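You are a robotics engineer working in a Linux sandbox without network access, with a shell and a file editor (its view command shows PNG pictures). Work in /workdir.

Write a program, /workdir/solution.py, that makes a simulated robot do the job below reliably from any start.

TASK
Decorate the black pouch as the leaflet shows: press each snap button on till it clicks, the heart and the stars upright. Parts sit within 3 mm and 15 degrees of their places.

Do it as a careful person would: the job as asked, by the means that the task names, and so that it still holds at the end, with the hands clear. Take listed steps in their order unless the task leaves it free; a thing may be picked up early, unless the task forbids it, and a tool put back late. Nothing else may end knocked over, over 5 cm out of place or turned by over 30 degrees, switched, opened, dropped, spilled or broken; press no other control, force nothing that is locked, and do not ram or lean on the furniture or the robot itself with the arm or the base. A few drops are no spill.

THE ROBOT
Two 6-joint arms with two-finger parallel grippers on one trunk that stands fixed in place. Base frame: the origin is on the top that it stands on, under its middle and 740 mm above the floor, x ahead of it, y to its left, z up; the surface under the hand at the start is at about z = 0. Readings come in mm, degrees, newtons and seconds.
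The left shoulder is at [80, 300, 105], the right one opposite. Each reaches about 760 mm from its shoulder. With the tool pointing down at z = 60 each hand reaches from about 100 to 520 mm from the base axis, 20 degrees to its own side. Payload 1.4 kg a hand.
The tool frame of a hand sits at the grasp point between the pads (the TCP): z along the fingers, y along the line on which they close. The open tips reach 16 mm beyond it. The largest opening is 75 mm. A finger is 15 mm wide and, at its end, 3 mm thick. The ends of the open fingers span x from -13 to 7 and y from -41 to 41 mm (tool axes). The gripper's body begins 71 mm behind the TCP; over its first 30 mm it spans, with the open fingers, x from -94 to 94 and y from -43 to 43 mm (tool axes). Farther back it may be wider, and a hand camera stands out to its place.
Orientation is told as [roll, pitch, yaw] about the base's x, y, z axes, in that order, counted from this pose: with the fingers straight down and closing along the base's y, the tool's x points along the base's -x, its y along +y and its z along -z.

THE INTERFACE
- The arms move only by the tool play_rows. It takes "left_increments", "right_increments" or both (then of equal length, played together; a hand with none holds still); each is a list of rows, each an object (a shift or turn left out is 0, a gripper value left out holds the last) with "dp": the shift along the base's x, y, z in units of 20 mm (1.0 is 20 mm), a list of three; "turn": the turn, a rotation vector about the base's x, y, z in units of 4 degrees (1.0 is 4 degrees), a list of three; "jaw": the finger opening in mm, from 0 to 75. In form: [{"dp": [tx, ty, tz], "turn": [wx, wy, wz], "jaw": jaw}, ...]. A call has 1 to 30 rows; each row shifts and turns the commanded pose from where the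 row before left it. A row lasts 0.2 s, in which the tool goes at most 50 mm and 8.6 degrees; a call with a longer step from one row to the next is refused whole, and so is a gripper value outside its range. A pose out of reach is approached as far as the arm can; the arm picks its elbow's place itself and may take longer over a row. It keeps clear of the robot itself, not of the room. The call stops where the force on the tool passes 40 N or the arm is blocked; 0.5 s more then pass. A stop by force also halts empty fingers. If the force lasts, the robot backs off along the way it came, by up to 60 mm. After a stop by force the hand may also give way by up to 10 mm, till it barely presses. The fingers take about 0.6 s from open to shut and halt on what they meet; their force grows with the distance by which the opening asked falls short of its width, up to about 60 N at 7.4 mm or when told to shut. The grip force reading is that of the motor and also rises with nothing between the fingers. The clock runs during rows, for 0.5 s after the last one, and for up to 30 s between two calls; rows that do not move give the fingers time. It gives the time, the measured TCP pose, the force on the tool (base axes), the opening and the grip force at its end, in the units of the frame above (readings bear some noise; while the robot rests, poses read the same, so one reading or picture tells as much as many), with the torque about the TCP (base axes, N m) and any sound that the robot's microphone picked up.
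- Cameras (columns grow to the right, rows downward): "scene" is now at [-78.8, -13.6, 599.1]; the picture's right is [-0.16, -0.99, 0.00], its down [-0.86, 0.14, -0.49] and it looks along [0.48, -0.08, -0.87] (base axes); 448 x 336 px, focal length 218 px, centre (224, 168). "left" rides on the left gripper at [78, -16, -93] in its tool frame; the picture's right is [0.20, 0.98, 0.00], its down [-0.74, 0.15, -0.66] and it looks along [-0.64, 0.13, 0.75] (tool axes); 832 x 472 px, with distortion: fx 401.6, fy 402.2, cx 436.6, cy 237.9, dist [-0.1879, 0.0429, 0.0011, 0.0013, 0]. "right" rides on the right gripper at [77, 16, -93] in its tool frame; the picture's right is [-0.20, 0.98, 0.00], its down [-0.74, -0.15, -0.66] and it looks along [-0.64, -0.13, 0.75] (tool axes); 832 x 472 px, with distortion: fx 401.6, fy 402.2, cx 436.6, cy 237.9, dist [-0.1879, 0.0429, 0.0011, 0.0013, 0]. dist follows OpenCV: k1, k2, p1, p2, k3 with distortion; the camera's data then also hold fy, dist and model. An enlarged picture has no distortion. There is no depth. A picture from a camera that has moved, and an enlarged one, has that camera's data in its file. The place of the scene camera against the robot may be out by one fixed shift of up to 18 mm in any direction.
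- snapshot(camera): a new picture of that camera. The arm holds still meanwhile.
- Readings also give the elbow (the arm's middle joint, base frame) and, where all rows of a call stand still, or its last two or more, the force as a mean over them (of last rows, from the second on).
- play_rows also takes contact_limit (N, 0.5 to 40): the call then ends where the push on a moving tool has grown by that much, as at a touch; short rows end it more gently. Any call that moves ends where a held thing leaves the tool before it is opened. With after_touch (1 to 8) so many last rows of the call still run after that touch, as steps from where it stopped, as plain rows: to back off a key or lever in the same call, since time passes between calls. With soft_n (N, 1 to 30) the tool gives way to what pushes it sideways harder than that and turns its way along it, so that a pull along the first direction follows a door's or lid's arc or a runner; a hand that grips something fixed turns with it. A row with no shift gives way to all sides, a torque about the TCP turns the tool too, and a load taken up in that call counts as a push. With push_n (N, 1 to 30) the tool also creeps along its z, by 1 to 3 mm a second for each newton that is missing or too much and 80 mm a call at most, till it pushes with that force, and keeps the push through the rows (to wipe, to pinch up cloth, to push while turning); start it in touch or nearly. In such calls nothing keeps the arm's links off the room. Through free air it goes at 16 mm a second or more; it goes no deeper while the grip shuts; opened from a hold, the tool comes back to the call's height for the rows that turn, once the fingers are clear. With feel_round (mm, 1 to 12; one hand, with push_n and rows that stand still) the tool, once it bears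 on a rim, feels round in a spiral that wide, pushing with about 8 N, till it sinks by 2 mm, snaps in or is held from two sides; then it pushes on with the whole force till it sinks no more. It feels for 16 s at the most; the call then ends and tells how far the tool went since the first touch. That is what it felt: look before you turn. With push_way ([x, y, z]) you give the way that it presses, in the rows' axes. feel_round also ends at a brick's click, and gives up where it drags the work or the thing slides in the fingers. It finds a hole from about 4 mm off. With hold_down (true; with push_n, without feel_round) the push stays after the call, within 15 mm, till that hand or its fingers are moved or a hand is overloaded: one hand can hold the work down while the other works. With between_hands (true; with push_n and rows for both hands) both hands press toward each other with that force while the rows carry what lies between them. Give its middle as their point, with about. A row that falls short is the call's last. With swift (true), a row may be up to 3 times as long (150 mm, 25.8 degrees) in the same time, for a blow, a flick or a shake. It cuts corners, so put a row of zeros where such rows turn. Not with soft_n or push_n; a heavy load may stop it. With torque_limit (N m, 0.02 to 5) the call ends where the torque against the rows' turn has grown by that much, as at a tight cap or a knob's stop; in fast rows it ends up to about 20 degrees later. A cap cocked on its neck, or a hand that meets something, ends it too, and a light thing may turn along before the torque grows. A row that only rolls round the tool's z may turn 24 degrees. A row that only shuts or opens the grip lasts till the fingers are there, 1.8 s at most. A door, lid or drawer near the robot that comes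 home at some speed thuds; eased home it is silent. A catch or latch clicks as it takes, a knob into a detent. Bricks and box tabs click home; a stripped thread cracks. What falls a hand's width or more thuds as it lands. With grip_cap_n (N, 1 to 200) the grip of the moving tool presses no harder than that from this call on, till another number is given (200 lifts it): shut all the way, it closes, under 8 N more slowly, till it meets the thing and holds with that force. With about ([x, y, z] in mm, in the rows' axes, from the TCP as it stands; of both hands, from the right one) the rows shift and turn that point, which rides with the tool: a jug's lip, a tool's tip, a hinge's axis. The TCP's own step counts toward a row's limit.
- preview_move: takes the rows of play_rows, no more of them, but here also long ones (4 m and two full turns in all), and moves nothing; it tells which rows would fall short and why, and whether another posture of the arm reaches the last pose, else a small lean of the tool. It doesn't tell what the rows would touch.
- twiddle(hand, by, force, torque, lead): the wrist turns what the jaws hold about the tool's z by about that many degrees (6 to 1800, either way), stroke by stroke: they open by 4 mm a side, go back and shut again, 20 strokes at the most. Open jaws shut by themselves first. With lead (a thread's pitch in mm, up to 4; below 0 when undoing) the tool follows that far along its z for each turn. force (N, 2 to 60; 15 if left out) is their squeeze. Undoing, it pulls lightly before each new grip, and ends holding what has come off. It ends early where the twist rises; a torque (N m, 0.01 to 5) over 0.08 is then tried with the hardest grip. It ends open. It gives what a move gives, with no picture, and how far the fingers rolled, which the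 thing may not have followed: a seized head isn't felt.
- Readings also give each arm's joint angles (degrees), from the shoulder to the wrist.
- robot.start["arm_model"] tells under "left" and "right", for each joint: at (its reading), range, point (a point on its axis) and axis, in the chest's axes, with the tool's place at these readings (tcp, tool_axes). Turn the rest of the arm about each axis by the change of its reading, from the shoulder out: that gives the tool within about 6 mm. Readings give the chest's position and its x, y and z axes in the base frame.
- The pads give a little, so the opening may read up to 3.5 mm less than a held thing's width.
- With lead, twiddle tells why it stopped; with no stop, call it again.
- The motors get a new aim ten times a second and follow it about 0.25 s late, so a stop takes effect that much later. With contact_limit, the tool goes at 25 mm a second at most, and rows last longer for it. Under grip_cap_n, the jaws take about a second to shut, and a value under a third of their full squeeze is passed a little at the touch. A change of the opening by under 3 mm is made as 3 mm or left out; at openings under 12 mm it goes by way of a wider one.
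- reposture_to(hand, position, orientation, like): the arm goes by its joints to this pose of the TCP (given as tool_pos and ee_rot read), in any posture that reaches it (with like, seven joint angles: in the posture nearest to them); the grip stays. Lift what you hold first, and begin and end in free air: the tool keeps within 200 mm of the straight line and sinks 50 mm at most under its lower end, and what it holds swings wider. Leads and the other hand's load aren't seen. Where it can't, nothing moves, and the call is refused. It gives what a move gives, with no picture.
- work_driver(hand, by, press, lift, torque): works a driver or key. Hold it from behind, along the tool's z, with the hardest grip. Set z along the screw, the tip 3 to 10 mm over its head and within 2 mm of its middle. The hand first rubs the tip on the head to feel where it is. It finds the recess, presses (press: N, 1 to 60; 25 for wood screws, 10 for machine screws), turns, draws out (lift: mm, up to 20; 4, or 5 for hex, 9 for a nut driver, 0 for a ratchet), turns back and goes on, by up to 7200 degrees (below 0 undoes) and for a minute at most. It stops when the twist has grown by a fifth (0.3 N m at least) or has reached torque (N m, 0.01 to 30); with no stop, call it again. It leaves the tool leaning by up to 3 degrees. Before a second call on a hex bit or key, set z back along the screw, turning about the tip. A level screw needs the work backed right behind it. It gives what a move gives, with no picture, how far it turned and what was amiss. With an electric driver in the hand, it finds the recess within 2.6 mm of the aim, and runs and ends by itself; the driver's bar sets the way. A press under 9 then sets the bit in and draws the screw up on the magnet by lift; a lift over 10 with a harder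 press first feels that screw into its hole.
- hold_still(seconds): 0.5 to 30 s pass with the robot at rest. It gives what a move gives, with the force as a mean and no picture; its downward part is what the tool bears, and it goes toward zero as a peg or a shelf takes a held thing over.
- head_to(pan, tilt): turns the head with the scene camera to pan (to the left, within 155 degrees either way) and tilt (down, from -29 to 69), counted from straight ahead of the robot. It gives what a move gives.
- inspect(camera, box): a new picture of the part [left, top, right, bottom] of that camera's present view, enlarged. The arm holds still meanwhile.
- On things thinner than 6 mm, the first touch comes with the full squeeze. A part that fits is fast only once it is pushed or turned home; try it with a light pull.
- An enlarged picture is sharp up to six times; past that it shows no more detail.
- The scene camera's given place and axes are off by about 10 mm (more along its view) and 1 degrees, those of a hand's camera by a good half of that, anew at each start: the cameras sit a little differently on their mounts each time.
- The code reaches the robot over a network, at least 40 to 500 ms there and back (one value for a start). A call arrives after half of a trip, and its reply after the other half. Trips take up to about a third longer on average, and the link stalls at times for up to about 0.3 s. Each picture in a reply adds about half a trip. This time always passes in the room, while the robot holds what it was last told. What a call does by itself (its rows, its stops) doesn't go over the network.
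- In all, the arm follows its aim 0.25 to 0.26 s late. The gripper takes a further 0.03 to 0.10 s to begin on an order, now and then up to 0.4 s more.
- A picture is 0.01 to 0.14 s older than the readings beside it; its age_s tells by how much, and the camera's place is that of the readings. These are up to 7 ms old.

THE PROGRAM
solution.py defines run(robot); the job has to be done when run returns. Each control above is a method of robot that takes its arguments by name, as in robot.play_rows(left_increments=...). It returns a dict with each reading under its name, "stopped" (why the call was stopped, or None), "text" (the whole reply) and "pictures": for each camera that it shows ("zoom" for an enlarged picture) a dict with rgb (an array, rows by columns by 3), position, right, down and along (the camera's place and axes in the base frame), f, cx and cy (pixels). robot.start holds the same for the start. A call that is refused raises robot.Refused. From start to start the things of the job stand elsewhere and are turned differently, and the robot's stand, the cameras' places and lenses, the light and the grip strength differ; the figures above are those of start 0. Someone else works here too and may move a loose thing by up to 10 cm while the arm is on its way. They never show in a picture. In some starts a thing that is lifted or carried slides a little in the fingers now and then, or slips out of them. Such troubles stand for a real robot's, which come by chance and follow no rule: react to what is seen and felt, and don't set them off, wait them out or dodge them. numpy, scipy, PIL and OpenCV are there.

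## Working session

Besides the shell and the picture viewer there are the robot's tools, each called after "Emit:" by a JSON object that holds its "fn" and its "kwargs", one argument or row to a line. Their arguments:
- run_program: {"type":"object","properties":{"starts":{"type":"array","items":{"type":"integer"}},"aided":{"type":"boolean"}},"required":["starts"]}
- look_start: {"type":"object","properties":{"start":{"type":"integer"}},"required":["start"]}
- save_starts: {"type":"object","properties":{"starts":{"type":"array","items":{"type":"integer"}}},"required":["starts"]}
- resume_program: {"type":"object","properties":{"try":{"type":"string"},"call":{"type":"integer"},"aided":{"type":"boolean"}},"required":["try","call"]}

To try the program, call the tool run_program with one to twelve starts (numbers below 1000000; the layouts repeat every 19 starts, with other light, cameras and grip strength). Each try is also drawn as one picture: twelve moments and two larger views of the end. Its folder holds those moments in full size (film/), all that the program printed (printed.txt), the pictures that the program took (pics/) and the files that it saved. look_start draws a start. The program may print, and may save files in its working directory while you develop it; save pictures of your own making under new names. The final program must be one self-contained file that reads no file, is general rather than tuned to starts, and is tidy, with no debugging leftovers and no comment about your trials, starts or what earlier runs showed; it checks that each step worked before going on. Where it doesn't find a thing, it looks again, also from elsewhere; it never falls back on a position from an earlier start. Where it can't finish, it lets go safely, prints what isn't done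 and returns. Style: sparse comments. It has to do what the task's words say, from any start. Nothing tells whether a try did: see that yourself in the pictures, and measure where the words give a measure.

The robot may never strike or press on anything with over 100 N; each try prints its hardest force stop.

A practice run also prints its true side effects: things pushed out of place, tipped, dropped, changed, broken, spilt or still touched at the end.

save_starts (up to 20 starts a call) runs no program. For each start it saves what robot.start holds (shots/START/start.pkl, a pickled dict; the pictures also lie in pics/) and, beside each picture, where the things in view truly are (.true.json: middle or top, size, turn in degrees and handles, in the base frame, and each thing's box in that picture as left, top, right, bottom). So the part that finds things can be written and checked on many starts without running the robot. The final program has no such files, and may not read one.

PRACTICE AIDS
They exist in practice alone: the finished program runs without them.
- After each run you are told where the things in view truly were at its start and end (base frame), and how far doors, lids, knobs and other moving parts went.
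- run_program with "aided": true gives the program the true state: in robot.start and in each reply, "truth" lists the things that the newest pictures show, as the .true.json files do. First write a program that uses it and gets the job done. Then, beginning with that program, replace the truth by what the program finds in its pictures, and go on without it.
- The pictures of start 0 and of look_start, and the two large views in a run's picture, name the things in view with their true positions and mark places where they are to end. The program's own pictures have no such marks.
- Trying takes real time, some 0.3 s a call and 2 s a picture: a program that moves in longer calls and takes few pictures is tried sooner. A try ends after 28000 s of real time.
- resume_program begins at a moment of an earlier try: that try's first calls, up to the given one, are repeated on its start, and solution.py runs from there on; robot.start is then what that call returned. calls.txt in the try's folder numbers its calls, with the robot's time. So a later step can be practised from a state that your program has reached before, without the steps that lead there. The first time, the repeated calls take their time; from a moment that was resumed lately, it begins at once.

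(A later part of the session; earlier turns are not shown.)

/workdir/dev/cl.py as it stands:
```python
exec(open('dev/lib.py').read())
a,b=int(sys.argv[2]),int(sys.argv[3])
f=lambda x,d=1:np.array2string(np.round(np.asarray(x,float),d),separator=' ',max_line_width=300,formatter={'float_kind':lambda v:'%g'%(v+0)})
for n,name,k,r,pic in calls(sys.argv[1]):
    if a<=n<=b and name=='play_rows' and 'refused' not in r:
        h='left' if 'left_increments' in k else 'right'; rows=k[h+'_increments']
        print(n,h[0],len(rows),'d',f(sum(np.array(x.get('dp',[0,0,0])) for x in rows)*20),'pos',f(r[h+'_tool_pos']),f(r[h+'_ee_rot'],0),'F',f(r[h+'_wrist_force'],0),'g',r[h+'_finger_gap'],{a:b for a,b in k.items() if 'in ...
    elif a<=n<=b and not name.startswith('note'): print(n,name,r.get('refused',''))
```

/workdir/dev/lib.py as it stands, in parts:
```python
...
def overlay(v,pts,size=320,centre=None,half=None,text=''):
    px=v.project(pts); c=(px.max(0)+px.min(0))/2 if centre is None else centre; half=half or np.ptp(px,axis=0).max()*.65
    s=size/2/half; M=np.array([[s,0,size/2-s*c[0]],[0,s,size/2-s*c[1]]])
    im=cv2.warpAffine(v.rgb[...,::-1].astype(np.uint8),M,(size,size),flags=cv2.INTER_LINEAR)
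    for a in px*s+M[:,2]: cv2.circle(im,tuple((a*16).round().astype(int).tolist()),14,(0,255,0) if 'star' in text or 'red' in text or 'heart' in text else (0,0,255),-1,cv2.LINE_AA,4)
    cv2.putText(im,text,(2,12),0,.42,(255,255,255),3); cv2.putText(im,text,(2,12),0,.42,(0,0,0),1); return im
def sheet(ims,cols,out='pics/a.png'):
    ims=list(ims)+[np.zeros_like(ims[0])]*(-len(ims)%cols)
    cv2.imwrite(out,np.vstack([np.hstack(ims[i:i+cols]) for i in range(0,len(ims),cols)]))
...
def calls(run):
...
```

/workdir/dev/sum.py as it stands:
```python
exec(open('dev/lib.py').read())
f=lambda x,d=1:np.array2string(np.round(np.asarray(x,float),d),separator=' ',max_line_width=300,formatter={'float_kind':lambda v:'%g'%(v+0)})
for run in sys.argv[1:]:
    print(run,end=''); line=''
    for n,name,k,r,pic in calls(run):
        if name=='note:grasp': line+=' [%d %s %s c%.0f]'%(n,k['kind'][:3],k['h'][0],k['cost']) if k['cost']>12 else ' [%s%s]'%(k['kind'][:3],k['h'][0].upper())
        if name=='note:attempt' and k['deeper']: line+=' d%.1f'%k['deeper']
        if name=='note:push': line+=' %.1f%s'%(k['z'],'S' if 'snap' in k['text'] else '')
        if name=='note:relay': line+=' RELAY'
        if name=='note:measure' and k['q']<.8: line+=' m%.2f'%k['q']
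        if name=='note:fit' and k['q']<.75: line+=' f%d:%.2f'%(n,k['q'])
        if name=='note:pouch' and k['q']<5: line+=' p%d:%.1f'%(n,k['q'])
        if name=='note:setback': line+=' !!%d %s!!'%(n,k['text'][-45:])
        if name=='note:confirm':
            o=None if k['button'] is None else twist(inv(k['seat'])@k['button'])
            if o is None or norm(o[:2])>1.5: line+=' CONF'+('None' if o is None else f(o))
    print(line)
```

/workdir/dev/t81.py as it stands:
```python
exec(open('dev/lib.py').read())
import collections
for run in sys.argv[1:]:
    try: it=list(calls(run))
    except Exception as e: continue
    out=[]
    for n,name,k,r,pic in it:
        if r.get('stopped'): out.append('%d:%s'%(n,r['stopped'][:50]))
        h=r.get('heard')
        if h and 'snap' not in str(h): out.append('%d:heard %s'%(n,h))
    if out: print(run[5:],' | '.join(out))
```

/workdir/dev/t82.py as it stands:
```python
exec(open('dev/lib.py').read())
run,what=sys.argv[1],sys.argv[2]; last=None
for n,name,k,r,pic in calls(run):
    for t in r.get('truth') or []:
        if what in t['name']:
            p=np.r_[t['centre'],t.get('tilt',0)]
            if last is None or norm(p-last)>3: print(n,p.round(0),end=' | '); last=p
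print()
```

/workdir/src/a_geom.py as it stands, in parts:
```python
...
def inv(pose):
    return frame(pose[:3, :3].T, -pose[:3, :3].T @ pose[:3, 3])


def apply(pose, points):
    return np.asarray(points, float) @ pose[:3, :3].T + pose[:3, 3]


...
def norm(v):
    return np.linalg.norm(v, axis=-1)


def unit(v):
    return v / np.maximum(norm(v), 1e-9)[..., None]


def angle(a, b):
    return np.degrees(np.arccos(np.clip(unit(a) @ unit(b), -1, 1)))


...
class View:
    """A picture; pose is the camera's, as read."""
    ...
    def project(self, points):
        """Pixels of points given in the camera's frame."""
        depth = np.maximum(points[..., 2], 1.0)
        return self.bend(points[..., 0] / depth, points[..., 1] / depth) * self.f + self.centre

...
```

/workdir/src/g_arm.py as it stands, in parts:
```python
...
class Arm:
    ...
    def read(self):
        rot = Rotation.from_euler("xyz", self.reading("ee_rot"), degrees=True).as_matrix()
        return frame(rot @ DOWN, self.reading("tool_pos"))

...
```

Emit:
{"fn": "run_program", "kwargs": {
  "starts": [80,81,82,83,84,85,86,87,88,89,90,91],
  "aided": true
}}

```text
start 80: the program ran to its end; ended at 1113 s after 713 calls; force stops 0; side effects: none; picture: runs/039_start80/film.png
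truly, at the start (base frame, mm): leather pouch middle [305.0, 160.0, 7.0], turned -90.0 degrees; star snap button middle [423.0, 239.0, 6.0], turned 178.0 degrees; round snap button middle [392.0, 400.0, 8.0], turned 75.0 degrees; round snap button middle [414.0, 295.0, 8.0], turned 15.0 degrees; round snap button middle [141.0, 178.0, 8.0], turned 83.0 degrees; star snap button middle [105.0, 103.0, 6.0], turned 44.0 degrees; round snap button middle [207.0, -97.0, 8.0], turned 82.0 degrees; button board middle [295.0, 380.0, 6.0], turned -90.0 degrees; spare snap button middle [318.0, 424.0, 17.0], turned -90.0 degrees; leaflet middle [566.0, 135.0, 133.0], turned -94.0 degrees; button board middle [295.0, -60.0, 6.0], turned -90.0 degrees; suede tassel middle [649.0, -260.0, 305.0], turned -91.0 degrees; suede tassel middle [649.0, -350.0, 305.0], turned -86.0 degrees; suede tassel middle [649.0, -170.0, 305.0], turned -96.0 degrees; scrap tray middle [215.0, -565.0, 11.0], turned -90.0 degrees
truly, at the end (base frame, mm): leather pouch middle [312.0, 163.0, 7.0], turned -92.0 degrees; star snap button middle [275.0, 137.0, 21.0], turned 52.0 degrees; round snap button middle [299.0, 279.0, 8.0], turned 75.0 degrees; round snap button middle [392.0, 400.0, 8.0], turned 75.0 degrees; round snap button middle [414.0, 295.0, 8.0], turned 15.0 degrees; round snap button middle [196.0, 23.0, 8.0], turned -85.0 degrees; heart snap button middle [314.0, 163.0, 22.0], turned -92.0 degrees; star snap button middle [279.0, 194.0, 21.0], turned -22.0 degrees; round snap button middle [207.0, -97.0, 8.0], turned 82.0 degrees; button board middle [295.0, 380.0, 6.0], turned -90.0 degrees; spare snap button middle [318.0, 424.0, 17.0], turned -90.0 degrees; leaflet middle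 [566.0, 135.0, 133.0], turned -94.0 degrees; scrap tray middle [215.0, -565.0, 11.0], turned -90.0 degrees; spare snap button middle [318.0, -60.0, 17.0], turned -90.0 degrees; button board middle [295.0, -60.0, 6.0], turned -90.0 degrees
GAVE UP 3 no loose red button is to be seen
seated [0, 1, 2]

start 81: the program ran to its end; ended at 666 s after 459 calls; force stops 0; side effects: none; picture: runs/039_start81/film.png
truly, at the start (base frame, mm): leather pouch middle [305.0, -40.0, 7.0], turned -90.0 degrees; round snap button middle [180.0, 17.0, 8.0], turned 18.0 degrees; star snap button middle [411.0, -7.0, 6.0], turned 50.0 degrees; round snap button middle [411.0, -58.0, 8.0], turned 132.0 degrees; round snap button middle [210.0, 279.0, 8.0], turned 152.0 degrees; round snap button middle [81.0, 111.0, 8.0], turned 132.0 degrees; round snap button middle [416.0, -150.0, 8.0], turned 22.0 degrees; round snap button middle [209.0, -152.0, 8.0], turned 116.0 degrees; heart snap button middle [423.0, -228.0, 7.0], turned 61.0 degrees; star snap button middle [83.0, -134.0, 6.0], turned 127.0 degrees; round snap button middle [161.0, -33.0, 8.0], turned -36.0 degrees; spare snap button middle [318.0, -260.0, 17.0], turned -90.0 degrees; button board middle [295.0, -260.0, 6.0], turned -90.0 degrees; button board middle [295.0, 180.0, 6.0], turned -90.0 degrees; leaflet middle [567.0, -14.0, 133.0], turned -90.0 degrees; suede tassel middle [649.0, -550.0, 305.0], turned -86.0 degrees
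truly, at the end (base frame, mm): leather pouch middle [305.0, -41.0, 7.0], turned -90.0 degrees; round snap button middle [180.0, 17.0, 8.0], turned 18.0 degrees; star snap button middle [271.0, -11.0, 21.0], turned -18.0 degrees; round snap button middle [291.0, 35.0, 23.0], turned -12.0 degrees; round snap button middle [210.0, 279.0, 8.0], turned 152.0 degrees; round snap button middle [416.0, -150.0, 8.0], turned 22.0 degrees; round snap button middle [228.0, -15.0, 8.0], turned 38.0 degrees; heart snap button middle [192.0, -113.0, 7.0], turned 2.0 degrees; star snap button middle [271.0, -70.0, 21.0], turned -162.0 degrees; round snap button middle [161.0, -33.0, 8.0], turned -36.0 degrees; button board middle [295.0, 180.0, 6.0], turned -90.0 degrees; spare snap button middle [318.0, 224.0, 17.0], turned -90.0 degrees; leaflet middle [567.0, -14.0, 133.0], turned -90.0 degrees; spare snap button middle [318.0, -260.0, 17.0], turned -90.0 degrees; button board middle [295.0, -260.0, 6.0], turned -90.0 degrees
GAVE UP 0 the heart button doesn't go on
seated [1, 2, 3]

start 82: the program ran to its end; ended at 810 s after 520 calls; force stops 0; side effects: none; picture: runs/039_start82/film.png
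truly, at the start (base frame, mm): leather pouch middle [346.0, 88.0, 7.0], turned -95.0 degrees; round snap button middle [149.0, 209.0, 8.0], turned -162.0 degrees; star snap button middle [387.0, 399.0, 6.0], turned 74.0 degrees; round snap button middle [401.0, 307.0, 8.0], turned 105.0 degrees; round snap button middle [170.0, -71.0, 8.0], turned -4.0 degrees; round snap button middle [122.0, -18.0, 8.0], turned 62.0 degrees; heart snap button middle [463.0, -141.0, 7.0], turned 111.0 degrees; star snap button middle [201.0, 183.0, 6.0], turned 153.0 degrees; round snap button middle [216.0, -116.0, 8.0], turned -45.0 degrees; spare snap button middle [318.0, 374.0, 17.0], turned -90.0 degrees; button board middle [295.0, 330.0, 6.0], turned -90.0 degrees; leaflet middle [557.0, 131.0, 133.0], turned -95.0 degrees; button board middle [295.0, -110.0, 6.0], turned -90.0 degrees; suede tassel middle [649.0, -310.0, 305.0], turned -91.0 degrees; suede tassel middle [649.0, -220.0, 305.0], turned -96.0 degrees; suede tassel middle [649.0, -400.0, 305.0], turned -86.0 degrees
truly, at the end (base frame, mm): leather pouch middle [347.0, 88.0, 7.0], turned -95.0 degrees; star snap button middle [315.0, 120.0, 21.0], turned -23.0 degrees; round snap button middle [339.0, 164.0, 23.0], turned -156.0 degrees; round snap button middle [210.0, 402.0, 8.0], turned -87.0 degrees; round snap button middle [401.0, 307.0, 8.0], turned 105.0 degrees; round snap button middle [170.0, -71.0, 8.0], turned -4.0 degrees; round snap button middle [122.0, -18.0, 8.0], turned 62.0 degrees; heart snap button middle [349.0, 88.0, 22.0], turned -94.0 degrees; star snap button middle [310.0, 64.0, 21.0], turned -25.0 degrees; round snap button middle [216.0, -116.0, 8.0], turned -45.0 degrees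; button board middle [295.0, 330.0, 6.0], turned -90.0 degrees; leaflet middle [557.0, 131.0, 133.0], turned -95.0 degrees; spare snap button middle [318.0, 374.0, 17.0], turned -90.0 degrees; button board middle [295.0, -110.0, 6.0], turned -90.0 degrees
seated [0, 1, 2, 3]

start 83: the program ran to its end; ended at 1863 s after 922 calls; force stops 0; side effects: none; picture: runs/039_start83/film.png
truly, at the start (base frame, mm): leather pouch middle [305.0, 160.0, 7.0], turned -90.0 degrees; round snap button middle [376.0, 304.0, 8.0], turned 40.0 degrees; round snap button middle [407.0, 109.0, 8.0], turned 107.0 degrees; round snap button middle [444.0, 242.0, 8.0], turned -115.0 degrees; round snap button middle [407.0, -103.0, 8.0], turned 111.0 degrees; heart snap button middle [473.0, -142.0, 7.0], turned 113.0 degrees; star snap button middle [182.0, 109.0, 6.0], turned -131.0 degrees; round snap button middle [375.0, -190.0, 8.0], turned 114.0 degrees; button board middle [287.0, 381.0, 6.0], turned -86.0 degrees; leaflet middle [587.0, 115.0, 133.0], turned -90.0 degrees; spare snap button middle [318.0, -60.0, 17.0], turned -90.0 degrees; button board middle [295.0, -60.0, 6.0], turned -90.0 degrees; suede tassel middle [649.0, -260.0, 305.0], turned -91.0 degrees; suede tassel middle [649.0, -170.0, 305.0], turned -96.0 degrees
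truly, at the end (base frame, mm): leather pouch middle [306.0, 160.0, 7.0], turned -90.0 degrees; star snap button middle [269.0, 131.0, 21.0], turned 125.0 degrees; round snap button middle [291.0, 235.0, 23.0], turned -20.0 degrees; round snap button middle [407.0, 109.0, 8.0], turned 107.0 degrees; round snap button middle [444.0, 242.0, 8.0], turned -115.0 degrees; round snap button middle [407.0, -103.0, 8.0], turned 111.0 degrees; heart snap button middle [158.0, -116.0, 7.0], turned -54.0 degrees; star snap button middle [271.0, 189.0, 21.0], turned -19.0 degrees; round snap button middle [375.0, -190.0, 8.0], turned 114.0 degrees; button board middle [287.0, 381.0, 6.0], turned -86.0 degrees; spare snap button middle [306.0, 426.0, 17.0], turned -86.0 degrees; button board middle [295.0, -60.0, 6.0], turned -90.0 degrees; spare snap button middle [318.0, -60.0, 17.0], turned -90.0 degrees; scrap tray middle [215.0, -565.0, 11.0], turned -90.0 degrees; leaflet middle [587.0, 115.0, 133.0], turned -90.0 degrees
GAVE UP 0 no loose heart button is to be seen
seated [1, 2, 3]

start 84: the program ran to its end; ended at 1171 s after 690 calls; force stops 1, the hardest at 40 N; side effects: none; picture: runs/039_start84/film.png
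truly, at the start (base frame, mm): leather pouch middle [305.0, 60.0, 7.0], turned -90.0 degrees; round snap button middle [324.0, 442.0, 8.0], turned 111.0 degrees; star snap button middle [402.0, -81.0, 6.0], turned -61.0 degrees; round snap button middle [400.0, 219.0, 8.0], turned -68.0 degrees; round snap button middle [62.0, 163.0, 8.0], turned -108.0 degrees; round snap button middle [183.0, -15.0, 8.0], turned -113.0 degrees; round snap button middle [388.0, -224.0, 8.0], turned -64.0 degrees; round snap button middle [150.0, 132.0, 8.0], turned 85.0 degrees; heart snap button middle [135.0, -10.0, 7.0], turned -166.0 degrees; star snap button middle [402.0, 57.0, 6.0], turned -72.0 degrees; round snap button middle [228.0, -129.0, 8.0], turned -170.0 degrees; spare snap button middle [318.0, 324.0, 17.0], turned -90.0 degrees; button board middle [295.0, 280.0, 6.0], turned -90.0 degrees; leaflet middle [547.0, 192.0, 133.0], turned -89.0 degrees; button board middle [295.0, -160.0, 6.0], turned -90.0 degrees; suede tassel middle [649.0, -270.0, 305.0], turned -96.0 degrees
truly, at the end (base frame, mm): leather pouch middle [305.0, 60.0, 7.0], turned -90.0 degrees; round snap button middle [324.0, 442.0, 8.0], turned 111.0 degrees; star snap button middle [458.0, -7.0, 6.0], turned 174.0 degrees; round snap button middle [290.0, 135.0, 23.0], turned -68.0 degrees; round snap button middle [183.0, -15.0, 8.0], turned -113.0 degrees; heart snap button middle [251.0, 46.0, 21.0], turned -34.0 degrees; star snap button middle [268.0, 89.0, 21.0], turned 54.0 degrees; round snap button middle [228.0, -129.0, 8.0], turned -170.0 degrees; button board middle [295.0, 280.0, 6.0], turned -90.0 degrees; spare snap button middle [318.0, 324.0, 17.0], turned -90.0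 degrees; leaflet middle [556.0, 195.0, 133.0], turned -87.0 degrees; button board middle [295.0, -160.0, 6.0], turned -90.0 degrees; spare snap button middle [318.0, -160.0, 17.0], turned -90.0 degrees; scrap tray middle [215.0, -665.0, 11.0], turned -90.0 degrees
GAVE UP 0 no loose heart button is to be seen
GAVE UP 2  after the stop); the commanded pose is now the measured one
seated [1, 3]

start 85: the program ran to its end; ended at 539 s after 359 calls; force stops 0; side effects: none; picture: runs/039_start85/film.png
truly, at the start (base frame, mm): leather pouch middle [305.0, 60.0, 7.0], turned -90.0 degrees; star snap button middle [396.0, 228.0, 6.0], turned -25.0 degrees; round snap button middle [139.0, 136.0, 8.0], turned 41.0 degrees; round snap button middle [69.0, 148.0, 8.0], turned 43.0 degrees; round snap button middle [398.0, 183.0, 8.0], turned -7.0 degrees; round snap button middle [422.0, -60.0, 8.0], turned -22.0 degrees; round snap button middle [352.0, -261.0, 8.0], turned 120.0 degrees; heart snap button middle [183.0, -126.0, 7.0], turned 14.0 degrees; star snap button middle [397.0, -126.0, 6.0], turned 57.0 degrees; round snap button middle [174.0, -23.0, 8.0], turned 29.0 degrees; spare snap button middle [318.0, 324.0, 17.0], turned -90.0 degrees; button board middle [295.0, 280.0, 6.0], turned -90.0 degrees; button board middle [295.0, -160.0, 6.0], turned -90.0 degrees; leaflet middle [572.0, 129.0, 133.0], turned -88.0 degrees; suede tassel middle [649.0, -270.0, 305.0], turned -96.0 degrees; scrap tray middle [215.0, -665.0, 11.0], turned -90.0 degrees
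truly, at the end (base frame, mm): leather pouch middle [306.0, 60.0, 7.0], turned -90.0 degrees; round snap button middle [435.0, 15.0, 8.0], turned -148.0 degrees; star snap button middle [271.0, 33.0, 21.0], turned -16.0 degrees; round snap button middle [291.0, 135.0, 23.0], turned -130.0 degrees; round snap button middle [398.0, 183.0, 8.0], turned -7.0 degrees; round snap button middle [422.0, -60.0, 8.0], turned -22.0 degrees; heart snap button middle [308.0, 60.0, 22.0], turned -90.0 degrees; star snap button middle [270.0, 88.0, 21.0], turned 54.0 degrees; round snap button middle [174.0, -23.0, 8.0], turned 29.0 degrees; button board middle [295.0, 280.0, 6.0], turned -90.0 degrees; spare snap button middle [318.0, 324.0, 17.0], turned -90.0 degrees; leaflet middle [572.0, 129.0, 133.0], turned -88.0 degrees; button board middle [295.0, -160.0, 6.0], turned -90.0 degrees; spare snap button middle [318.0, -160.0, 17.0], turned -90.0 degrees; scrap tray middle [215.0, -665.0, 11.0], turned -90.0 degrees
seated [0, 1, 2, 3]

start 86: the program ran to its end; ended at 1207 s after 712 calls; force stops 0; side effects: none; picture: runs/039_start86/film.png
truly, at the start (base frame, mm): leather pouch middle [328.0, -41.0, 7.0], turned 180.0 degrees; round snap button middle [264.0, 67.0, 8.0], turned 20.0 degrees; star snap button middle [166.0, -20.0, 6.0], turned -131.0 degrees; round snap button middle [334.0, 292.0, 8.0], turned -145.0 degrees; round snap button middle [403.0, 112.0, 8.0], turned -152.0 degrees; round snap button middle [424.0, 223.0, 8.0], turned -19.0 degrees; round snap button middle [154.0, 54.0, 8.0], turned -154.0 degrees; round snap button middle [398.0, -325.0, 8.0], turned -41.0 degrees; heart snap button middle [369.0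, -144.0, 7.0], turned -123.0 degrees; star snap button middle [275.0, -148.0, 6.0], turned -8.0 degrees; round snap button middle [149.0, -191.0, 8.0], turned 165.0 degrees; spare snap button middle [318.0, -260.0, 17.0], turned -90.0 degrees; spare snap button middle [318.0, 224.0, 17.0], turned -90.0 degrees; button board middle [295.0, -260.0, 6.0], turned -90.0 degrees; button board middle [295.0, 180.0, 6.0], turned -90.0 degrees; leaflet middle [563.0, 31.0, 133.0], turned -92.0 degrees
truly, at the end (base frame, mm): leather pouch middle [329.0, -41.0, 7.0], turned 179.0 degrees; round snap button middle [264.0, 67.0, 8.0], turned 20.0 degrees; star snap button middle [302.0, -5.0, 21.0], turned -38.0 degrees; round snap button middle [404.0, -27.0, 23.0], turned -54.0 degrees; round snap button middle [403.0, 112.0, 8.0], turned -152.0 degrees; round snap button middle [154.0, 54.0, 8.0], turned -154.0 degrees; heart snap button middle [65.0, -87.0, 7.0], turned -169.0 degrees; star snap button middle [356.0, -5.0, 21.0], turned 35.0 degrees; round snap button middle [149.0, -191.0, 8.0], turned 165.0 degrees; leaflet middle [563.0, 31.0, 133.0], turned -92.0 degrees; button board middle [295.0, 180.0, 6.0], turned -90.0 degrees; spare snap button middle [318.0, -260.0, 17.0], turned -90.0 degrees; button board middle [295.0, -260.0, 6.0], turned -90.0 degrees
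GAVE UP 0 the heart button doesn't go on
seated [1, 2, 3]

start 87: the program ran to its end; ended at 780 s after 450 calls; force stops 0; side effects: none; picture: runs/039_start87/film.png
truly, at the start (base frame, mm): leather pouch middle [365.0, 142.0, 7.0], turned -85.0 degrees; round snap button middle [456.0, 358.0, 8.0], turned -160.0 degrees; round snap button middle [265.0, 520.0, 8.0], turned 111.0 degrees; round snap button middle [215.0, 116.0, 8.0], turned -129.0 degrees; round snap button middle [177.0, -21.0, 8.0], turned 105.0 degrees; heart snap button middle [138.0, 98.0, 7.0], turned -162.0 degrees; star snap button middle [392.0, -11.0, 6.0], turned 105.0 degrees; round snap button middle [62.0, -79.0, 8.0], turned 87.0 degrees; spare snap button middle [318.0, 424.0, 17.0], turned -90.0 degrees; spare snap button middle [318.0, -60.0, 17.0], turned -90.0 degrees; button board middle [295.0, -60.0, 6.0], turned -90.0 degrees; button board middle [295.0, 380.0, 6.0], turned -90.0 degrees; suede tassel middle [649.0, -170.0, 305.0], turned -96.0 degrees; leaflet middle [573.0, 103.0, 133.0], turned -93.0 degrees
truly, at the end (base frame, mm): leather pouch middle [369.0, 142.0, 7.0], turned -84.0 degrees; star snap button middle [339.0, 111.0, 21.0], turned -84.0 degrees; round snap button middle [347.0, 216.0, 23.0], turned 39.0 degrees; round snap button middle [177.0, -21.0, 8.0], turned 105.0 degrees; heart snap button middle [371.0, 143.0, 22.0], turned -82.0 degrees; star snap button middle [332.0, 165.0, 21.0], turned -156.0 degrees; round snap button middle [62.0, -79.0, 8.0], turned 87.0 degrees; button board middle [295.0, 380.0, 6.0], turned -90.0 degrees; spare snap button middle [318.0, 424.0, 17.0], turned -90.0 degrees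; leaflet middle [573.0, 103.0, 133.0], turned -93.0 degrees; spare snap button middle [318.0, -60.0, 17.0], turned -90.0 degrees; button board middle [295.0, -60.0, 6.0], turned -90.0 degrees; scrap tray middle [215.0, -565.0, 11.0], turned -90.0 degrees
seated [0, 1, 2, 3]

start 88: the program ran to its end; ended at 736 s after 390 calls; force stops 0; side effects: none; picture: runs/039_start88/film.png
truly, at the start (base frame, mm): leather pouch middle [255.0, 60.0, 7.0], turned -90.0 degrees; star snap button middle [343.0, 380.0, 6.0], turned 136.0 degrees; round snap button middle [145.0, 48.0, 8.0], turned -89.0 degrees; round snap button middle [345.0, 446.0, 8.0], turned 143.0 degrees; round snap button middle [461.0, -195.0, 8.0], turned -84.0 degrees; round snap button middle [96.0, 90.0, 8.0], turned 151.0 degrees; heart snap button middle [228.0, -270.0, 7.0], turned -175.0 degrees; star snap button middle [45.0, -78.0, 6.0], turned -18.0 degrees; round snap button middle [100.0, -14.0, 8.0], turned -10.0 degrees; leaflet middle [505.0, 180.0, 133.0], turned -98.0 degrees; button board middle [245.0, 280.0, 6.0], turned -90.0 degrees; button board middle [245.0, -160.0, 6.0], turned -90.0 degrees; suede tassel middle [599.0, -270.0, 305.0], turned -96.0 degrees; suede tassel middle [599.0, -360.0, 305.0], turned -91.0 degrees; suede tassel middle [599.0, -450.0, 305.0], turned -86.0 degrees
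truly, at the end (base frame, mm): leather pouch middle [291.0, 27.0, 7.0], turned -88.0 degrees; star snap button middle [258.0, -2.0, 21.0], turned -86.0 degrees; round snap button middle [274.0, 102.0, 23.0], turned -180.0 degrees; round snap button middle [145.0, 48.0, 8.0], turned -89.0 degrees; round snap button middle [345.0, 446.0, 8.0], turned 143.0 degrees; round snap button middle [461.0, -195.0, 8.0], turned -84.0 degrees; heart snap button middle [293.0, 27.0, 22.0], turned -88.0 degrees; star snap button middle [256.0, 54.0, 21.0], turned -87.0 degrees; round snap button middle [100.0, -14.0, 8.0], turned -10.0 degrees; button board middle [245.0, 280.0, 6.0], turned -90.0 degrees; spare snap button middle [268.0, 324.0, 17.0], turned -90.0 degrees; leaflet middle [505.0, 180.0, 133.0], turned -98.0 degrees; spare snap button middle [268.0, -160.0, 17.0], turned -90.0 degrees; button board middle [245.0, -160.0, 6.0], turned -90.0 degrees; scrap tray middle [165.0, -665.0, 11.0], turned -90.0 degrees
seated [0, 1, 2, 3]

start 89: the program ran to its end; ended at 1294 s after 740 calls; force stops 0; side effects: none; picture: runs/039_start89/film.png
truly, at the start (base frame, mm): leather pouch middle [305.0, -240.0, 7.0], turned -90.0 degrees; round snap button middle [421.0, -166.0, 8.0], turned 160.0 degrees; star snap button middle [103.0, -93.0, 6.0], turned -54.0 degrees; round snap button middle [411.0, 35.0, 8.0], turned 119.0 degrees; heart snap button middle [386.0, -546.0, 7.0], turned 166.0 degrees; round snap button middle [415.0, -420.0, 8.0], turned 63.0 degrees; leaflet middle [562.0, -322.0, 133.0], turned -93.0 degrees; spare snap button middle [318.0, -460.0, 17.0], turned -90.0 degrees; button board middle [295.0, -460.0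, 6.0], turned -90.0 degrees; spare snap button middle [318.0, 24.0, 17.0], turned -90.0 degrees; button board middle [295.0, -20.0, 6.0], turned -90.0 degrees; suede tassel middle [649.0, -570.0, 305.0], turned -96.0 degrees
truly, at the end (base frame, mm): leather pouch middle [305.0, -240.0, 7.0], turned -90.0 degrees; round snap button middle [421.0, -166.0, 8.0], turned 160.0 degrees; star snap button middle [270.0, -214.0, 21.0], turned -162.0 degrees; round snap button middle [290.0, -165.0, 23.0], turned 43.0 degrees; round snap button middle [411.0, 35.0, 8.0], turned 119.0 degrees; round snap button middle [160.0, -262.0, 8.0], turned 140.0 degrees; round snap button middle [189.0, -151.0, 8.0], turned 149.0 degrees; heart snap button middle [335.0, -239.0, 24.0], turned -51.0 degrees; star snap button middle [269.0, -268.0, 21.0], turned 54.0 degrees; round snap button middle [415.0, -420.0, 8.0], turned 63.0 degrees; button board middle [295.0, -20.0, 6.0], turned -90.0 degrees; spare snap button middle [318.0, 24.0, 17.0], turned -90.0 degrees; button board middle [295.0, -460.0, 6.0], turned -90.0 degrees; leaflet middle [562.0, -322.0, 133.0], turned -93.0 degrees
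GAVE UP 0 no loose heart button is to be seen
seated [1, 2, 3]

start 90: the program ran to its end; ended at 408 s after 292 calls; force stops 0; side effects: none; picture: runs/039_start90/film.png
truly, at the start (base frame, mm): leather pouch middle [334.0, -248.0, 7.0], turned -69.0 degrees; round snap button middle [450.0, 2.0, 8.0], turned -28.0 degrees; star snap button middle [70.0, -116.0, 6.0], turned -144.0 degrees; round snap button middle [79.0, -28.0, 8.0], turned 4.0 degrees; round snap button middle [140.0, -110.0, 8.0], turned -19.0 degrees; round snap button middle [377.0, -414.0, 8.0], turned 99.0 degrees; leaflet middle [563.0, -250.0, 133.0], turned -93.0 degrees; spare snap button middle [318.0, -460.0, 17.0], turned -90.0 degrees; button board middle [295.0, -460.0, 6.0], turned -90.0 degrees; spare snap button middle [318.0, 24.0, 17.0], turned -90.0 degrees; button board middle [295.0, -20.0, 6.0], turned -90.0 degrees
truly, at the end (base frame, mm): leather pouch middle [337.0, -248.0, 7.0], turned -70.0 degrees; round snap button middle [450.0, 2.0, 8.0], turned -28.0 degrees; star snap button middle [313.0, -287.0, 21.0], turned 146.0 degrees; round snap button middle [297.0, -182.0, 23.0], turned 39.0 degrees; round snap button middle [79.0, -28.0, 8.0], turned 4.0 degrees; round snap button middle [140.0, -110.0, 8.0], turned -19.0 degrees; heart snap button middle [339.0, -247.0, 22.0], turned -70.0 degrees; star snap button middle [295.0, -235.0, 21.0], turned -142.0 degrees; button board middle [295.0, -20.0, 6.0], turned -90.0 degrees; spare snap button middle [318.0, 24.0, 17.0], turned -90.0 degrees; leaflet middle [563.0, -250.0, 133.0], turned -93.0 degrees
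seated [0, 1, 2, 3]

start 91: the program ran to its end; ended at 2592 s after 1329 calls; force stops 0; side effects: none; picture: runs/039_start91/film.png
truly, at the start (base frame, mm): leather pouch middle [305.0, 60.0, 7.0], turned -90.0 degrees; star snap button middle [130.0, 240.0, 6.0], turned -80.0 degrees; round snap button middle [414.0, 299.0, 8.0], turned 101.0 degrees; round snap button middle [426.0, 384.0, 8.0], turned -101.0 degrees; round snap button middle [404.0, 182.0, 8.0], turned 82.0 degrees; round snap button middle [425.0, -125.0, 8.0], turned 162.0 degrees; round snap button middle [413.0, -24.0, 8.0], turned -132.0 degrees; heart snap button middle [164.0, -235.0, 7.0], turned -99.0 degrees; spare snap button middle [318.0, 324.0, 17.0], turned -90.0 degrees; button board middle [295.0, 280.0, 6.0], turned -90.0 degrees; button board middle [295.0, -160.0, 6.0], turned -90.0 degrees; leaflet middle [566.0, 106.0, 133.0], turned -93.0 degrees; suede tassel middle [649.0, -270.0, 305.0], turned -96.0 degrees; suede tassel middle [649.0, -360.0, 305.0], turned -91.0 degrees; suede tassel middle [649.0, -450.0, 305.0], turned -86.0 degrees; scrap tray middle [215.0, -665.0, 11.0], turned -90.0 degrees
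truly, at the end (base frame, mm): leather pouch middle [305.0, 60.0, 7.0], turned -90.0 degrees; star snap button middle [269.0, 31.0, 21.0], turned 127.0 degrees; round snap button middle [290.0, 136.0, 23.0], turned 88.0 degrees; round snap button middle [426.0, 384.0, 8.0], turned -101.0 degrees; round snap button middle [404.0, 182.0, 8.0], turned 82.0 degrees; round snap button middle [425.0, -125.0, 8.0], turned 162.0 degrees; round snap button middle [413.0, -24.0, 8.0], turned -132.0 degrees; heart snap button middle [319.0, -15.0, 24.0], turned -42.0 degrees; star snap button middle [271.0, 88.0, 21.0], turned -89.0 degrees; round snap button middle [78.0, -102.0, 8.0], turned 108.0 degrees; button board middle [292.0, 281.0, 6.0], turned -91.0 degrees; spare snap button middle [315.0, 324.0, 17.0], turned -91.0 degrees; leaflet middle [566.0, 106.0, 133.0], turned -93.0 degrees; button board middle [295.0, -160.0, 6.0], turned -90.0 degrees; scrap tray middle [215.0, -665.0, 11.0], turned -90.0 degrees
GAVE UP 0 no loose heart button is to be seen
seated [1, 2, 3]
```

```bash
cd /workdir; for s in 80 81 82 83 84 85 86 87 88 89 90 91; do echo -n "$s: "; python dev/t82.py runs/039_start$s heart | sed 's/  */ /g; s/\.//g' | cut -c1-520; done
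```

```text
80: 12 [417 0 7 18] | 37 [418 0 22 18] | 39 [417 0 55 18] | 40 [417 81 7 180] | 57 [416 82 16 178] | 59 [416 82 53 178] | 60 [112 -99 57 101] | 62 [108 -95 21 100] | 63 [108 -96 13 99] | 64 [ 88 -107 7 180] | 101 [ 87 -105 14 179] | 103 [ 86 -106 45 179] | 104 [108 -96 65 102] | 106 [107 -96 20 102] | 107 [107 -98 17 102] | 108 [107 -95 12 97] | 130 [107 -96 24 97] | 132 [106 -95 57 97] | 133 [ 101 -115 58 57] | 135 [ 106 -102 19 46] | 137 [109 -99 7 18] | 160 [109 -99 16 19] | 162 [109 -99 51 19] | 163 [303 162 51 2] 
81: 1 [ 423 -228 7 18] | 34 [ 422 -229 15 17] | 36 [ 422 -229 53 17] | 37 [ 354 -346 7 180] | 51 [ 349 -347 8 178] | 52 [ 351 -346 16 178] | 54 [ 351 -346 57 178] | 55 [ 427 -376 63 146] | 57 [ 427 -376 24 145] | 58 [ 428 -377 16 145] | 59 [ 432 -382 7 180] | 75 [ 432 -382 16 179] | 77 [ 433 -383 54 180] | 78 [ 463 -345 61 137] | 80 [ 464 -343 27 136] | 81 [ 464 -343 13 136] | 82 [ 465 -336 7 180] | 105 [ 464 -336 15 179] | 107 [ 464 -336 58 179] | 108 [ 461 -345 61 123] | 110 [ 462 -343 31 122] | 111 [ 463 -342 15 122
82: 1 [ 463 -141 7 18] | 48 [ 461 -142 14 17] | 50 [ 462 -142 55 18] | 51 [340 -68 19 18] | 75 [340 -68 33 18] | 77 [342 -68 45 18] | 78 [343 84 51 2] | 79 [348 86 49 1] | 80 [345 85 45 1] | 83 [347 88 27 2] | 85 [348 87 22 1] | 
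83: 1 [ 473 -142 7 18] | 46 [ 471 -142 16 16] | 48 [ 472 -142 57 17] | 49 [ 425 -132 7 180] | 63 [ 423 -132 18 180] | 65 [ 424 -132 55 180] | 66 [157 -16 53 101] | 68 [155 -17 23 101] | 69 [156 -16 13 100] | 70 [163 7 7 180] | 231 [162 4 17 179] | 233 [162 5 54 179] | 234 [ 92 -115 61 140] | 236 [ 91 -117 23 139] | 238 [ 77 -112 7 180] | 256 [ 76 -112 18 180] | 258 [ 76 -112 53 180] | 259 [ 91 -118 56 140] | 261 [ 93 -115 24 142] | 262 [ 92 -115 16 142] | 263 [ 83 -120 7 180] | 459 [ 83 -122 18 179] | 461 [ 82 -121 51 
84: 1 [135 -10 7 18] | 39 [135 -9 17 18] | 41 [135 -10 52 18] | 42 [251 46 21 180] | 
85: 1 [ 183 -126 7 18] | 47 [ 182 -127 19 18] | 49 [ 182 -127 52 18] | 50 [ 182 -126 7 18] | 63 [ 181 -127 18 17] | 65 [ 181 -126 56 18] | 66 [308 62 57 0] | 67 [311 62 45 1] | 71 [306 59 25 1] | 72 [308 61 31 1] | 73 [307 60 25 1] | 77 [307 60 21 0] | 
86: 1 [ 369 -144 7 18] | 38 [ 369 -144 17 18] | 40 [ 368 -144 55 18] | 41 [ 305 -132 7 180] | 95 [ 322 -129 7 180] | 124 [ 321 -128 19 180] | 126 [ 321 -129 48 175] | 127 [ 77 90 56 126] | 129 [ 78 90 23 125] | 130 [ 78 91 16 125] | 131 [ 63 85 7 180] | 147 [ 61 87 17 180] | 149 [ 60 87 48 180] | 150 [214 86 55 102] | 152 [215 87 17 102] | 153 [217 83 12 100] | 154 [230 79 7 180] | 297 [228 80 16 179] | 299 [228 79 51 179] | 300 [109 -83 54 140] | 302 [106 -83 20 138] | 303 [106 -84 14 138] | 304 [100 -91 7 180] | 319 
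87: 1 [138 98 7 18] | 34 [137 100 16 19] | 36 [137 100 51 19] | 37 [295 61 7 9] | 58 [295 61 7 13] | 59 [295 61 7 17] | 151 [295 58 7 15] | 152 [295 59 12 15] | 153 [295 57 22 15] | 155 [279 77 54 12] | 156 [198 45 50 1] | 158 [198 43 18 1] | 159 [200 43 7 1] | 160 [203 43 7 18] | 178 [202 41 15 18] | 180 [202 41 54 18] | 181 [165 44 56 1] | 183 [164 45 16 1] | 184 [164 45 7 1] | 185 [166 44 7 18] | 205 [167 44 20 18] | 207 [165 43 49 18] | 208 [367 142 58 1] | 209 [370 148 46 0] | 210 [369 146 43 1] | 213 [369 142 26 
88: 1 [ 228 -270 7 18] | 45 [ 226 -269 22 16] | 47 [ 226 -269 57 16] | 48 [ 400 -305 7 18] | 62 [ 397 -305 16 18] | 64 [ 398 -305 58 18] | 65 [295 19 59 1] | 66 [294 25 45 0] | 70 [291 26 27 1] | 73 [291 27 21 1] | 
89: 1 [ 386 -546 7 18] | 78 [ 386 -546 18 18] | 80 [ 387 -547 54 17] | 81 [ 335 -239 24 166] | 
90: 4 [ 175 -424 7 18] | 43 [ 188 -369 7 18] | 44 [ 195 -342 7 18] | 61 [ 194 -341 21 17] | 63 [ 194 -341 54 17] | 64 [ 268 -354 7 18] | 75 [ 266 -353 18 18] | 77 [ 266 -353 54 18] | 78 [ 336 -250 54 1] | 79 [ 337 -246 44 1] | 83 [ 335 -248 25 1] | 84 [ 336 -246 28 0] | 89 [ 338 -247 22 0] | 
91: 1 [ 164 -235 7 18] | 50 [ 163 -235 20 18] | 52 [ 162 -234 53 18] | 53 [319 -15 24 163] | 
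```

```bash
cd /workdir && python dev/drops.py runs/039* | grep -E "^039|heart" | sed -E 's/ m[0-9]+:0\.[0-5][0-9]/./g' | cut -c1-700
```

```text
039_start80 
  39 DROP heart.. M46:0.83/177(180) Gl78/140 R140>99 M83:0.85/179(180) Gl83/140 M89:0.85/177(180) Gl84/140 R147>106 M118:0.91/95(97) Gr78/84 R84>43 M143:0.97/18(18) Gl17/26 M149:0.95/10(18) Gl13/26 OK
039_start81 
  36 DROP heart M41:0.82/178(180) Gr107/180 R174>141 M65:0.88/177(180) Gr106/180 R179>138 M90:0.84/179(180) Gr109/164 R164>123 M119:0.81/177(180) Gr108/180 R179>138 M152:0.84/179(180) Gr113/172 R171>130 M179:0.81/177(180) Gr112/172 R172>139.......... M222:0.86/179(180) Gr107/180 R177>136 !241 e heart button doesn't go on! !242 e heart button doesn't go on! !243 e heart button doesn't go on! !243 e heart button doesn't go on! !243 e heart button doesn't go on! !243 e heart button doesn't go on! !243 e heart button doesn't go on! !243 e heart button doesn't go on! !243 e heart button doesn't go on! !243 e heart button doesn't go on! !243 e heart button doesn't go on! M246:0.95/1(0) Gr3/0
039_start82 
  50 DROP heart M55:0.93/14(18) Gl15/26 M61:0.90/17(18) Gl11/17 OK
039_start83 
  48 DROP heart M53:0.80/178(180) Gr83/140 R142>101....................... !209 e heart button is to be seen! M212:0.81/172(180) Gr104/140 M222:0.86/178(180) Gr106/180 R177>136 M244:0.87/177(180) Gr109/180 R178>137...................................... !444 e heart button is to be seen! M448:0.88/177(180) Gr108/172 R170>129...................................... !648 e heart button is to be seen! !648 e heart button is to be seen! !648 e heart button is to be seen! !648 e heart button is to be seen! !648 e heart button is to be seen! !648 e heart button is to be seen! !648 e heart button is to be seen! !648 e heart button is to be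 seen! !648 e heart button is to be seen!.. M657:0.92/1(0) Gl2/
039_start84 
  41 DROP heart............................. !171 e heart button is to be seen!............................ !285 e heart button is to be seen!.......................... !396 e heart button is to be seen! !396 e heart button is to be seen! !396 e heart button is to be seen! !396 e heart button is to be seen! !396 e heart button is to be seen! !396 e heart button is to be seen! !396 e heart button is to be seen! !396 e heart button is to be seen! !396 e heart button is to be seen! M399:0.92/2(0) Gr10/8
039_start85 
  49 DROP heart M54:0.95/16(18) Gr12/17 OK
039_start86 
  40 DROP heart. M46:0.87/179(180) Gr91/140 !52 button doesn't lie as it did!..... M64:0.79/179(180) Gr108/140 !76 button doesn't lie as it did!..... M88:0.78/179(180) Gr127/140 !97 n't shut on the heart button! M112:0.80/178(180) Gl111/164 R166>125 M137:0.87/178(180) Gl96/140 R141>100...... m178:0.62........... m248:0.61..... M289:0.83/179(180) Gl112/180 R177>136 M310:0.77/178(180) Gl108/180 R176>135 M333:0.87/177(180) Gl117/140 R137>96 M354:0.83/173(180) Gl113/156 R155>114 M376:0.78/177(180) Gl110/172 R172>131 !398 e heart button doesn't go on! !399 e heart button doesn't go on! !400 e heart button doesn't go on! !401 e heart button doesn't go on! !402 e heart button doesn't go on! !403 e 
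039_start87 
  36 DROP heart M41:0.83/9(9) Gl15/8 !48 left hand has met something! M53:0.90/9(10) Gl62/8 !61 left hand has met something! M78:0.88/17(18) Gr75/17 !84 right hand has met something! M90:0.90/17(18) Gr76/17 !96 right hand has met something! M101:0.90/17(18) Gl87/17 M107:0.88/16(18) Gl93/8 !113 left hand has met something! M121:0.90/17(18) Gr103/17 !127 right hand has met something! M132:0.89/17(18) Gl113/17 M138:0.88/16(18) Gl110/34 R32>0 M168:0.91/16(18) Gr77/42 R41>0 M190:0.94/16(18) Gl43/8 M196:0.91/15(18) Gl42/0 OK
039_start88 
  47 DROP heart M52:0.95/17(18) Gr4/17 OK
039_start89 
  80 DROP heart............................. m212:0.66.. !218 e heart button is to be seen!................................ !348 e heart button is to be seen!.......................... !487 e heart button is to be seen! !487 e heart button is to be seen! !487 e heart button is to be seen! !487 e heart button is to be seen! !487 e heart button is to be seen! !487 e heart button is to be seen! !487 e heart button is to be seen! !487 e heart button is to be seen! !487 e heart button is to be seen!. M493:0.91/21(19) Gr11/0
039_start90 
  63 DROP heart M68:0.91/16(18) Gr12/17 OK
039_start91 
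  52 DROP heart....................................... m214:0.62............. !260 e heart button is to be seen!................................. m396:0.61.. m414:0.61............. !459 e heart button is to be seen!..................... m518:0.60........ m568:0.60..... m609:0.60......... m649:0.65.. !657 e heart button is to be seen! !657 e heart button is to be seen! !657 e heart button is to be seen! !657 e heart button is to be seen! !657 e heart button is to be seen! !657 e heart button is to be seen! !657 e heart button is to be seen! !657 e heart button is to be seen! !657 e heart button is to be seen!. M666:0.91/1(0) Gl17/17
```

```bash
cd /workdir && ls -d runs/*_start25; for r in runs/028_start25 runs/029_start25; do python dev/t82.py $r heart | cut -c1-300; done; python dev/rep.py runs/028_start25 40 60; python dev/cl.py runs/028_start25 48 54; python dev/rep.py runs/029_start25 66 84;  python dev/cl.py runs/029_start25 76 81
cat > dev/t85.py <<'E'
exec(open('dev/lib.py').read())
for run in sys.argv[1:]:
    out=[]; held=None; cnt=0
    for n,name,k,r,pic in calls(run):
        if name=='note:shut': held='new'; cnt+=1
        if name in('note:aimed','note:relay','note:setback'): held=None if name!='note:relay' else held
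        if name=='note:fit' and held is not None and k['spread'][3]==8:
            H=inv(k['fingers'][0])@k['pose']
            if not isinstance(held,str):
                a,b=apply(held,(0,0,8)),apply(H,(0,0,8)); s=unit(a-inv(k['fingers'][0])[:3,3]); ac=b-a-s*(s@(b-a)); rot=angle(held[:3,2],H[:3,2])
                if norm(ac)>0.9 or rot>7: out.append('#%d %s@%d %.1f/%.0f q%.2f'%(cnt,k['kind'][:3],n,norm(ac),rot,k['q']))
            held=H
    if out: print(run[5:],' | '.join(out))
E
python dev/t85.py runs/03[5-7]* runs/02[89]* | cut -c1-250
```

```text
runs/028_start25
runs/029_start25
runs/030_start25
runs/034_start25
runs/035_start25
1 [ 463. -141.    7.   18.] | 50 [ 460. -142.   15.   17.] | 52 [ 447. -147.   55.   17.] | 53 [ 399. -155.    8.   97.] | 
1 [ 463. -141.    7.   18.] | 47 [ 462. -142.   16.   18.] | 49 [ 462. -142.   56.   18.] | 50 [178.  17.  53.   1.] | 52 [176.  15.  19.   1.] | 53 [176.  14.   7.   1.] | 54 [174.  12.   7.  18.] | 77 [173.  14.  19.  18.] | 79 [173.  14.  51.  18.] | 80 [150. -17.   7. 180.] | 
40 fit 0.91 d [0.1 2.7 -3.2] [-0.5 -6.4 -2.1] at [-3.2 3 27.7] gap 40.0
47 fit 0.94 d [0.1 -2.4 1.3] [1.9 1.6 1.4] at [-4.3 -2.2 13.3] gap 40.0
49 shut [-0.2 -1.7 1.2] 26.2
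51 fit 0.95 d [-1.6 1.5 0.3] [-1.4 -1.1 0.5] at [-5.3 -0.3 13.2] gap 26.2
53 STOP stopped in row 11 (right hand): the held thing left the tool; the commanded pose is now the measured one
53 setback 0 the right arm stopped: stopped in row 11 (right hand): the held thing left the tool; the commanded pose is now the measured one
48 r 1 d [0.6 -1.6 -0.1] pos [453.5 -142.4 19.9] [3 -19 22] F [3 1 0] g 40.0    
49 r 2 d [0 0 0] pos [453.5 -143.4 19.6] [3 -18 22] F [-1 -2 0] g 26.2    
50 r 3 d [-0.1 0 14] pos [451.3 -144.3 27.2] [3 -18 22] F [1 1 -1] g 26.2    
51 inspect 
52 r 7 d [-14.4 -5.2 40.4] pos [437.8 -149.3 68] [3 -18 22] F [0 0 -1] g 26.2    
53 r 25 d [-96.1 225 -1.7] pos [415.3 -69.2 71.3] [-6 -9 89] F [0 0 0] g 0.0  stopped in row 11 (right hand): the held thing left the tool  
54 r 2 d [0 0 0] pos [415.3 -69.1 71.2] [-6 -9 89] F [0 -1 0] g 0.0    
68 measure l heart 0.94 ('[192 5.1 5.9]', 18)
68 grasp l 5.1 tilt 18 q [-75 19 106 56 0 -67]
71 fit 0.94 d [-0.3 1.6 1.8] [-1 -1.4 -0.1] at [8.1 1.5 32.8] gap 40.0
73 fit 0.91 d [0.1 0.2 0.1] [-0.1 0.1 -0.1] at [8.9 -0.4 11.2] gap 40.0
76 shut [1.2 -0.3 0.4] 26.2
78 fit 0.97 d [0 0.2 -1.8] [1.7 0 0.2] at [9.1 0.1 8.3] gap 26.2
80 STOP stopped in row 6 (left hand): the held thing left the tool; the commanded pose is now the measured one
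80 setback 0 the left arm stopped: stopped in row 6 (left hand): the held thing left the tool; the commanded pose is now the measured one
76 l 2 d [0 0 0] pos [172.5 14.9 20.8] [-1 -1 -140] F [0 0 0] g 26.2    
77 l 3 d [0 0 14] pos [172.4 16.9 31.9] [-2 -1 -140] F [-1 3 -1] g 26.2    
78 inspect 
79 l 6 d [0 -0.1 32.7] pos [172.3 17.1 64.2] [-2 -1 -140] F [0 0 -1] g 26.2    
80 l 23 d [179.7 74.9 -1.1] pos [210.1 31.5 66.9] [2 -1 -111] F [0 -1 0] g 0.0  stopped in row 6 (left hand): the held thing left the tool;   
81 l 2 d [0 0 0] pos [210.2 31.5 66.8] [2 -1 -111] F [0 0 1] g 0.0    
036_start53 #3 sta@122 1.1/11 q0.82
036_start54 #9 tea@336 1.3/6 q0.90
037_start56 #3 sta@137 0.9/10 q0.56
037_start57 #9 blu@332 1.0/6 q0.91
028_start15 #3 sta@143 0.6/10 q0.88 | #3 sta@146 0.8/10 q1.00
028_start16 #9 tea@386 1.2/6 q0.89
028_start21 #1 hea@47 1.2/20 q0.82
028_start26 #5 sta@189 3.7/4 q0.59
028_start34 #2 sta@100 0.3/11 q0.90 | #2 sta@103 0.3/7 q1.00
029_start22 #4 sta@147 0.4/12 q0.94
029_start29 #10 pur@374 0.9/4 q0.85 | #10 pur@377 1.0/5 q0.96
029_start6 #8 gre@319 0.2/11 q0.96
```

```bash
cd /workdir && for r in runs/030_start25 runs/034_start25 runs/035_start25; do echo $r; tail -3 $r/printed.txt 2>/dev/null; python dev/t82.py $r heart | sed 's/  */ /g; s/\.//g' | cut -c1-600; python dev/t81.py $r; done; python dev/sum.py runs/035_start25 | cut -c1-600; grep -l "left the tool" runs/*/calls.txt | head -30
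```

```text
runs/030_start25
pop
seated [0, 1, 3, 7, 8]
1 [ 463 -141 7 18] | 45 [ 462 -142 16 18] | 47 [ 463 -141 56 18] | 48 [178 13 52 0] | 50 [177 12 18 1] | 51 [176 11 7 1] | 52 [174 10 7 18] | 72 [174 11 18 18] | 74 [174 10 51 18] | 75 [341 87 55 2] | 76 [348 89 49 0] | 77 [344 89 44 1] | 80 [348 88 26 1] | 84 [349 87 23 0] | 104 [347 88 32 1] | 106 [347 88 54 1] | 107 [349 85 57 0] | 108 [351 85 46 1] | 112 [348 87 27 1] | 118 [349 87 22 1] | 
runs/034_start25
drop
seated [0, 1, 3, 7, 8]
1 [ 463 -141 7 18] | 48 [ 462 -142 17 17] | 50 [ 461 -142 55 17] | 51 [ 378 -324 65 26] | 52 [ 339 -274 7 18] | 66 [ 338 -275 18 16] | 68 [ 339 -275 56 16] | 69 [182 16 57 15] | 71 [178 16 16 15] | 72 [178 17 12 15] | 73 [173 19 7 18] | 93 [172 21 18 18] | 95 [172 20 50 18] | 96 [344 87 56 2] | 97 [348 89 46 1] | 101 [347 87 27 1] | 102 [350 87 28 1] | 104 [348 89 26 1] | 109 [349 88 22 1] | 
runs/035_start25
All ten buttons snapped in.
setbacks []
1 [ 463 -141 7 18] | 46 [ 462 -142 17 17] | 48 [ 462 -142 56 17] | 49 [179 15 54 1] | 51 [177 16 17 1] | 52 [177 16 7 1] | 53 [174 14 7 18] | 73 [174 16 18 18] | 75 [174 15 50 18] | 76 [342 88 55 1] | 77 [348 91 46 0] | 81 [347 88 26 1] | 84 [349 88 22 0] | 206 [356 87 22 0] | 208 [359 85 22 0] | 210 [356 86 22 0] | 307 [359 86 21 0] | 
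runs/035_start25 [36 hea r c36] RELAY [heaL] [heaL] -3.3S m0.44 [staL] -3.6S m0.44 [staL] RELAY [staL] -3.8S [183 red l c73] -1.9 -5.1S [oraL] -2.0S [yelL] -2.2S [greL] [greL] -3.2S [teaL] -3.5S [bluL] -4.2S [purL] -4.4S
```

```bash
cd /workdir && cat > dev/t86.py <<'E'
exec(open('dev/lib.py').read())
"crops round the true heart in wide hand pictures: RUN:a-b ..."
ims=[]
for arg in sys.argv[1:]:
    run,rng=arg.split(':'); a,b=map(int,rng.split('-')); st=None; cnt=0
    for n,name,k,r,pic in calls('runs/'+run):
        if name=='snapshot' and a<=n<=b and k['camera']!='scene' and cnt<3:
            v=View(pic); t=[t for t in r.get('truth') or [] if 'heart' in t['name']]
            if not t: print(run,n,'no heart in view'); continue
            box=t[0].get('box') or t[0].get('boxes'); 
            c=v.project(apply(inv(v.pose),np.array(t[0]['centre'],float)))
            ims.append(overlay(v,apply(inv(v.pose),np.array([t[0]['centre']],float)),280,c,90,text='%s %d'%(run[-2:],n))); cnt+=1
sheet(ims,5)
E
python dev/t86.py 039_start83:71-90 039_start83:264-280 039_start86:155-170 039_start84:43-60 039_start89:82-99 039_start91:54-70 038_start71:145-160
```

```text
(no output)
```

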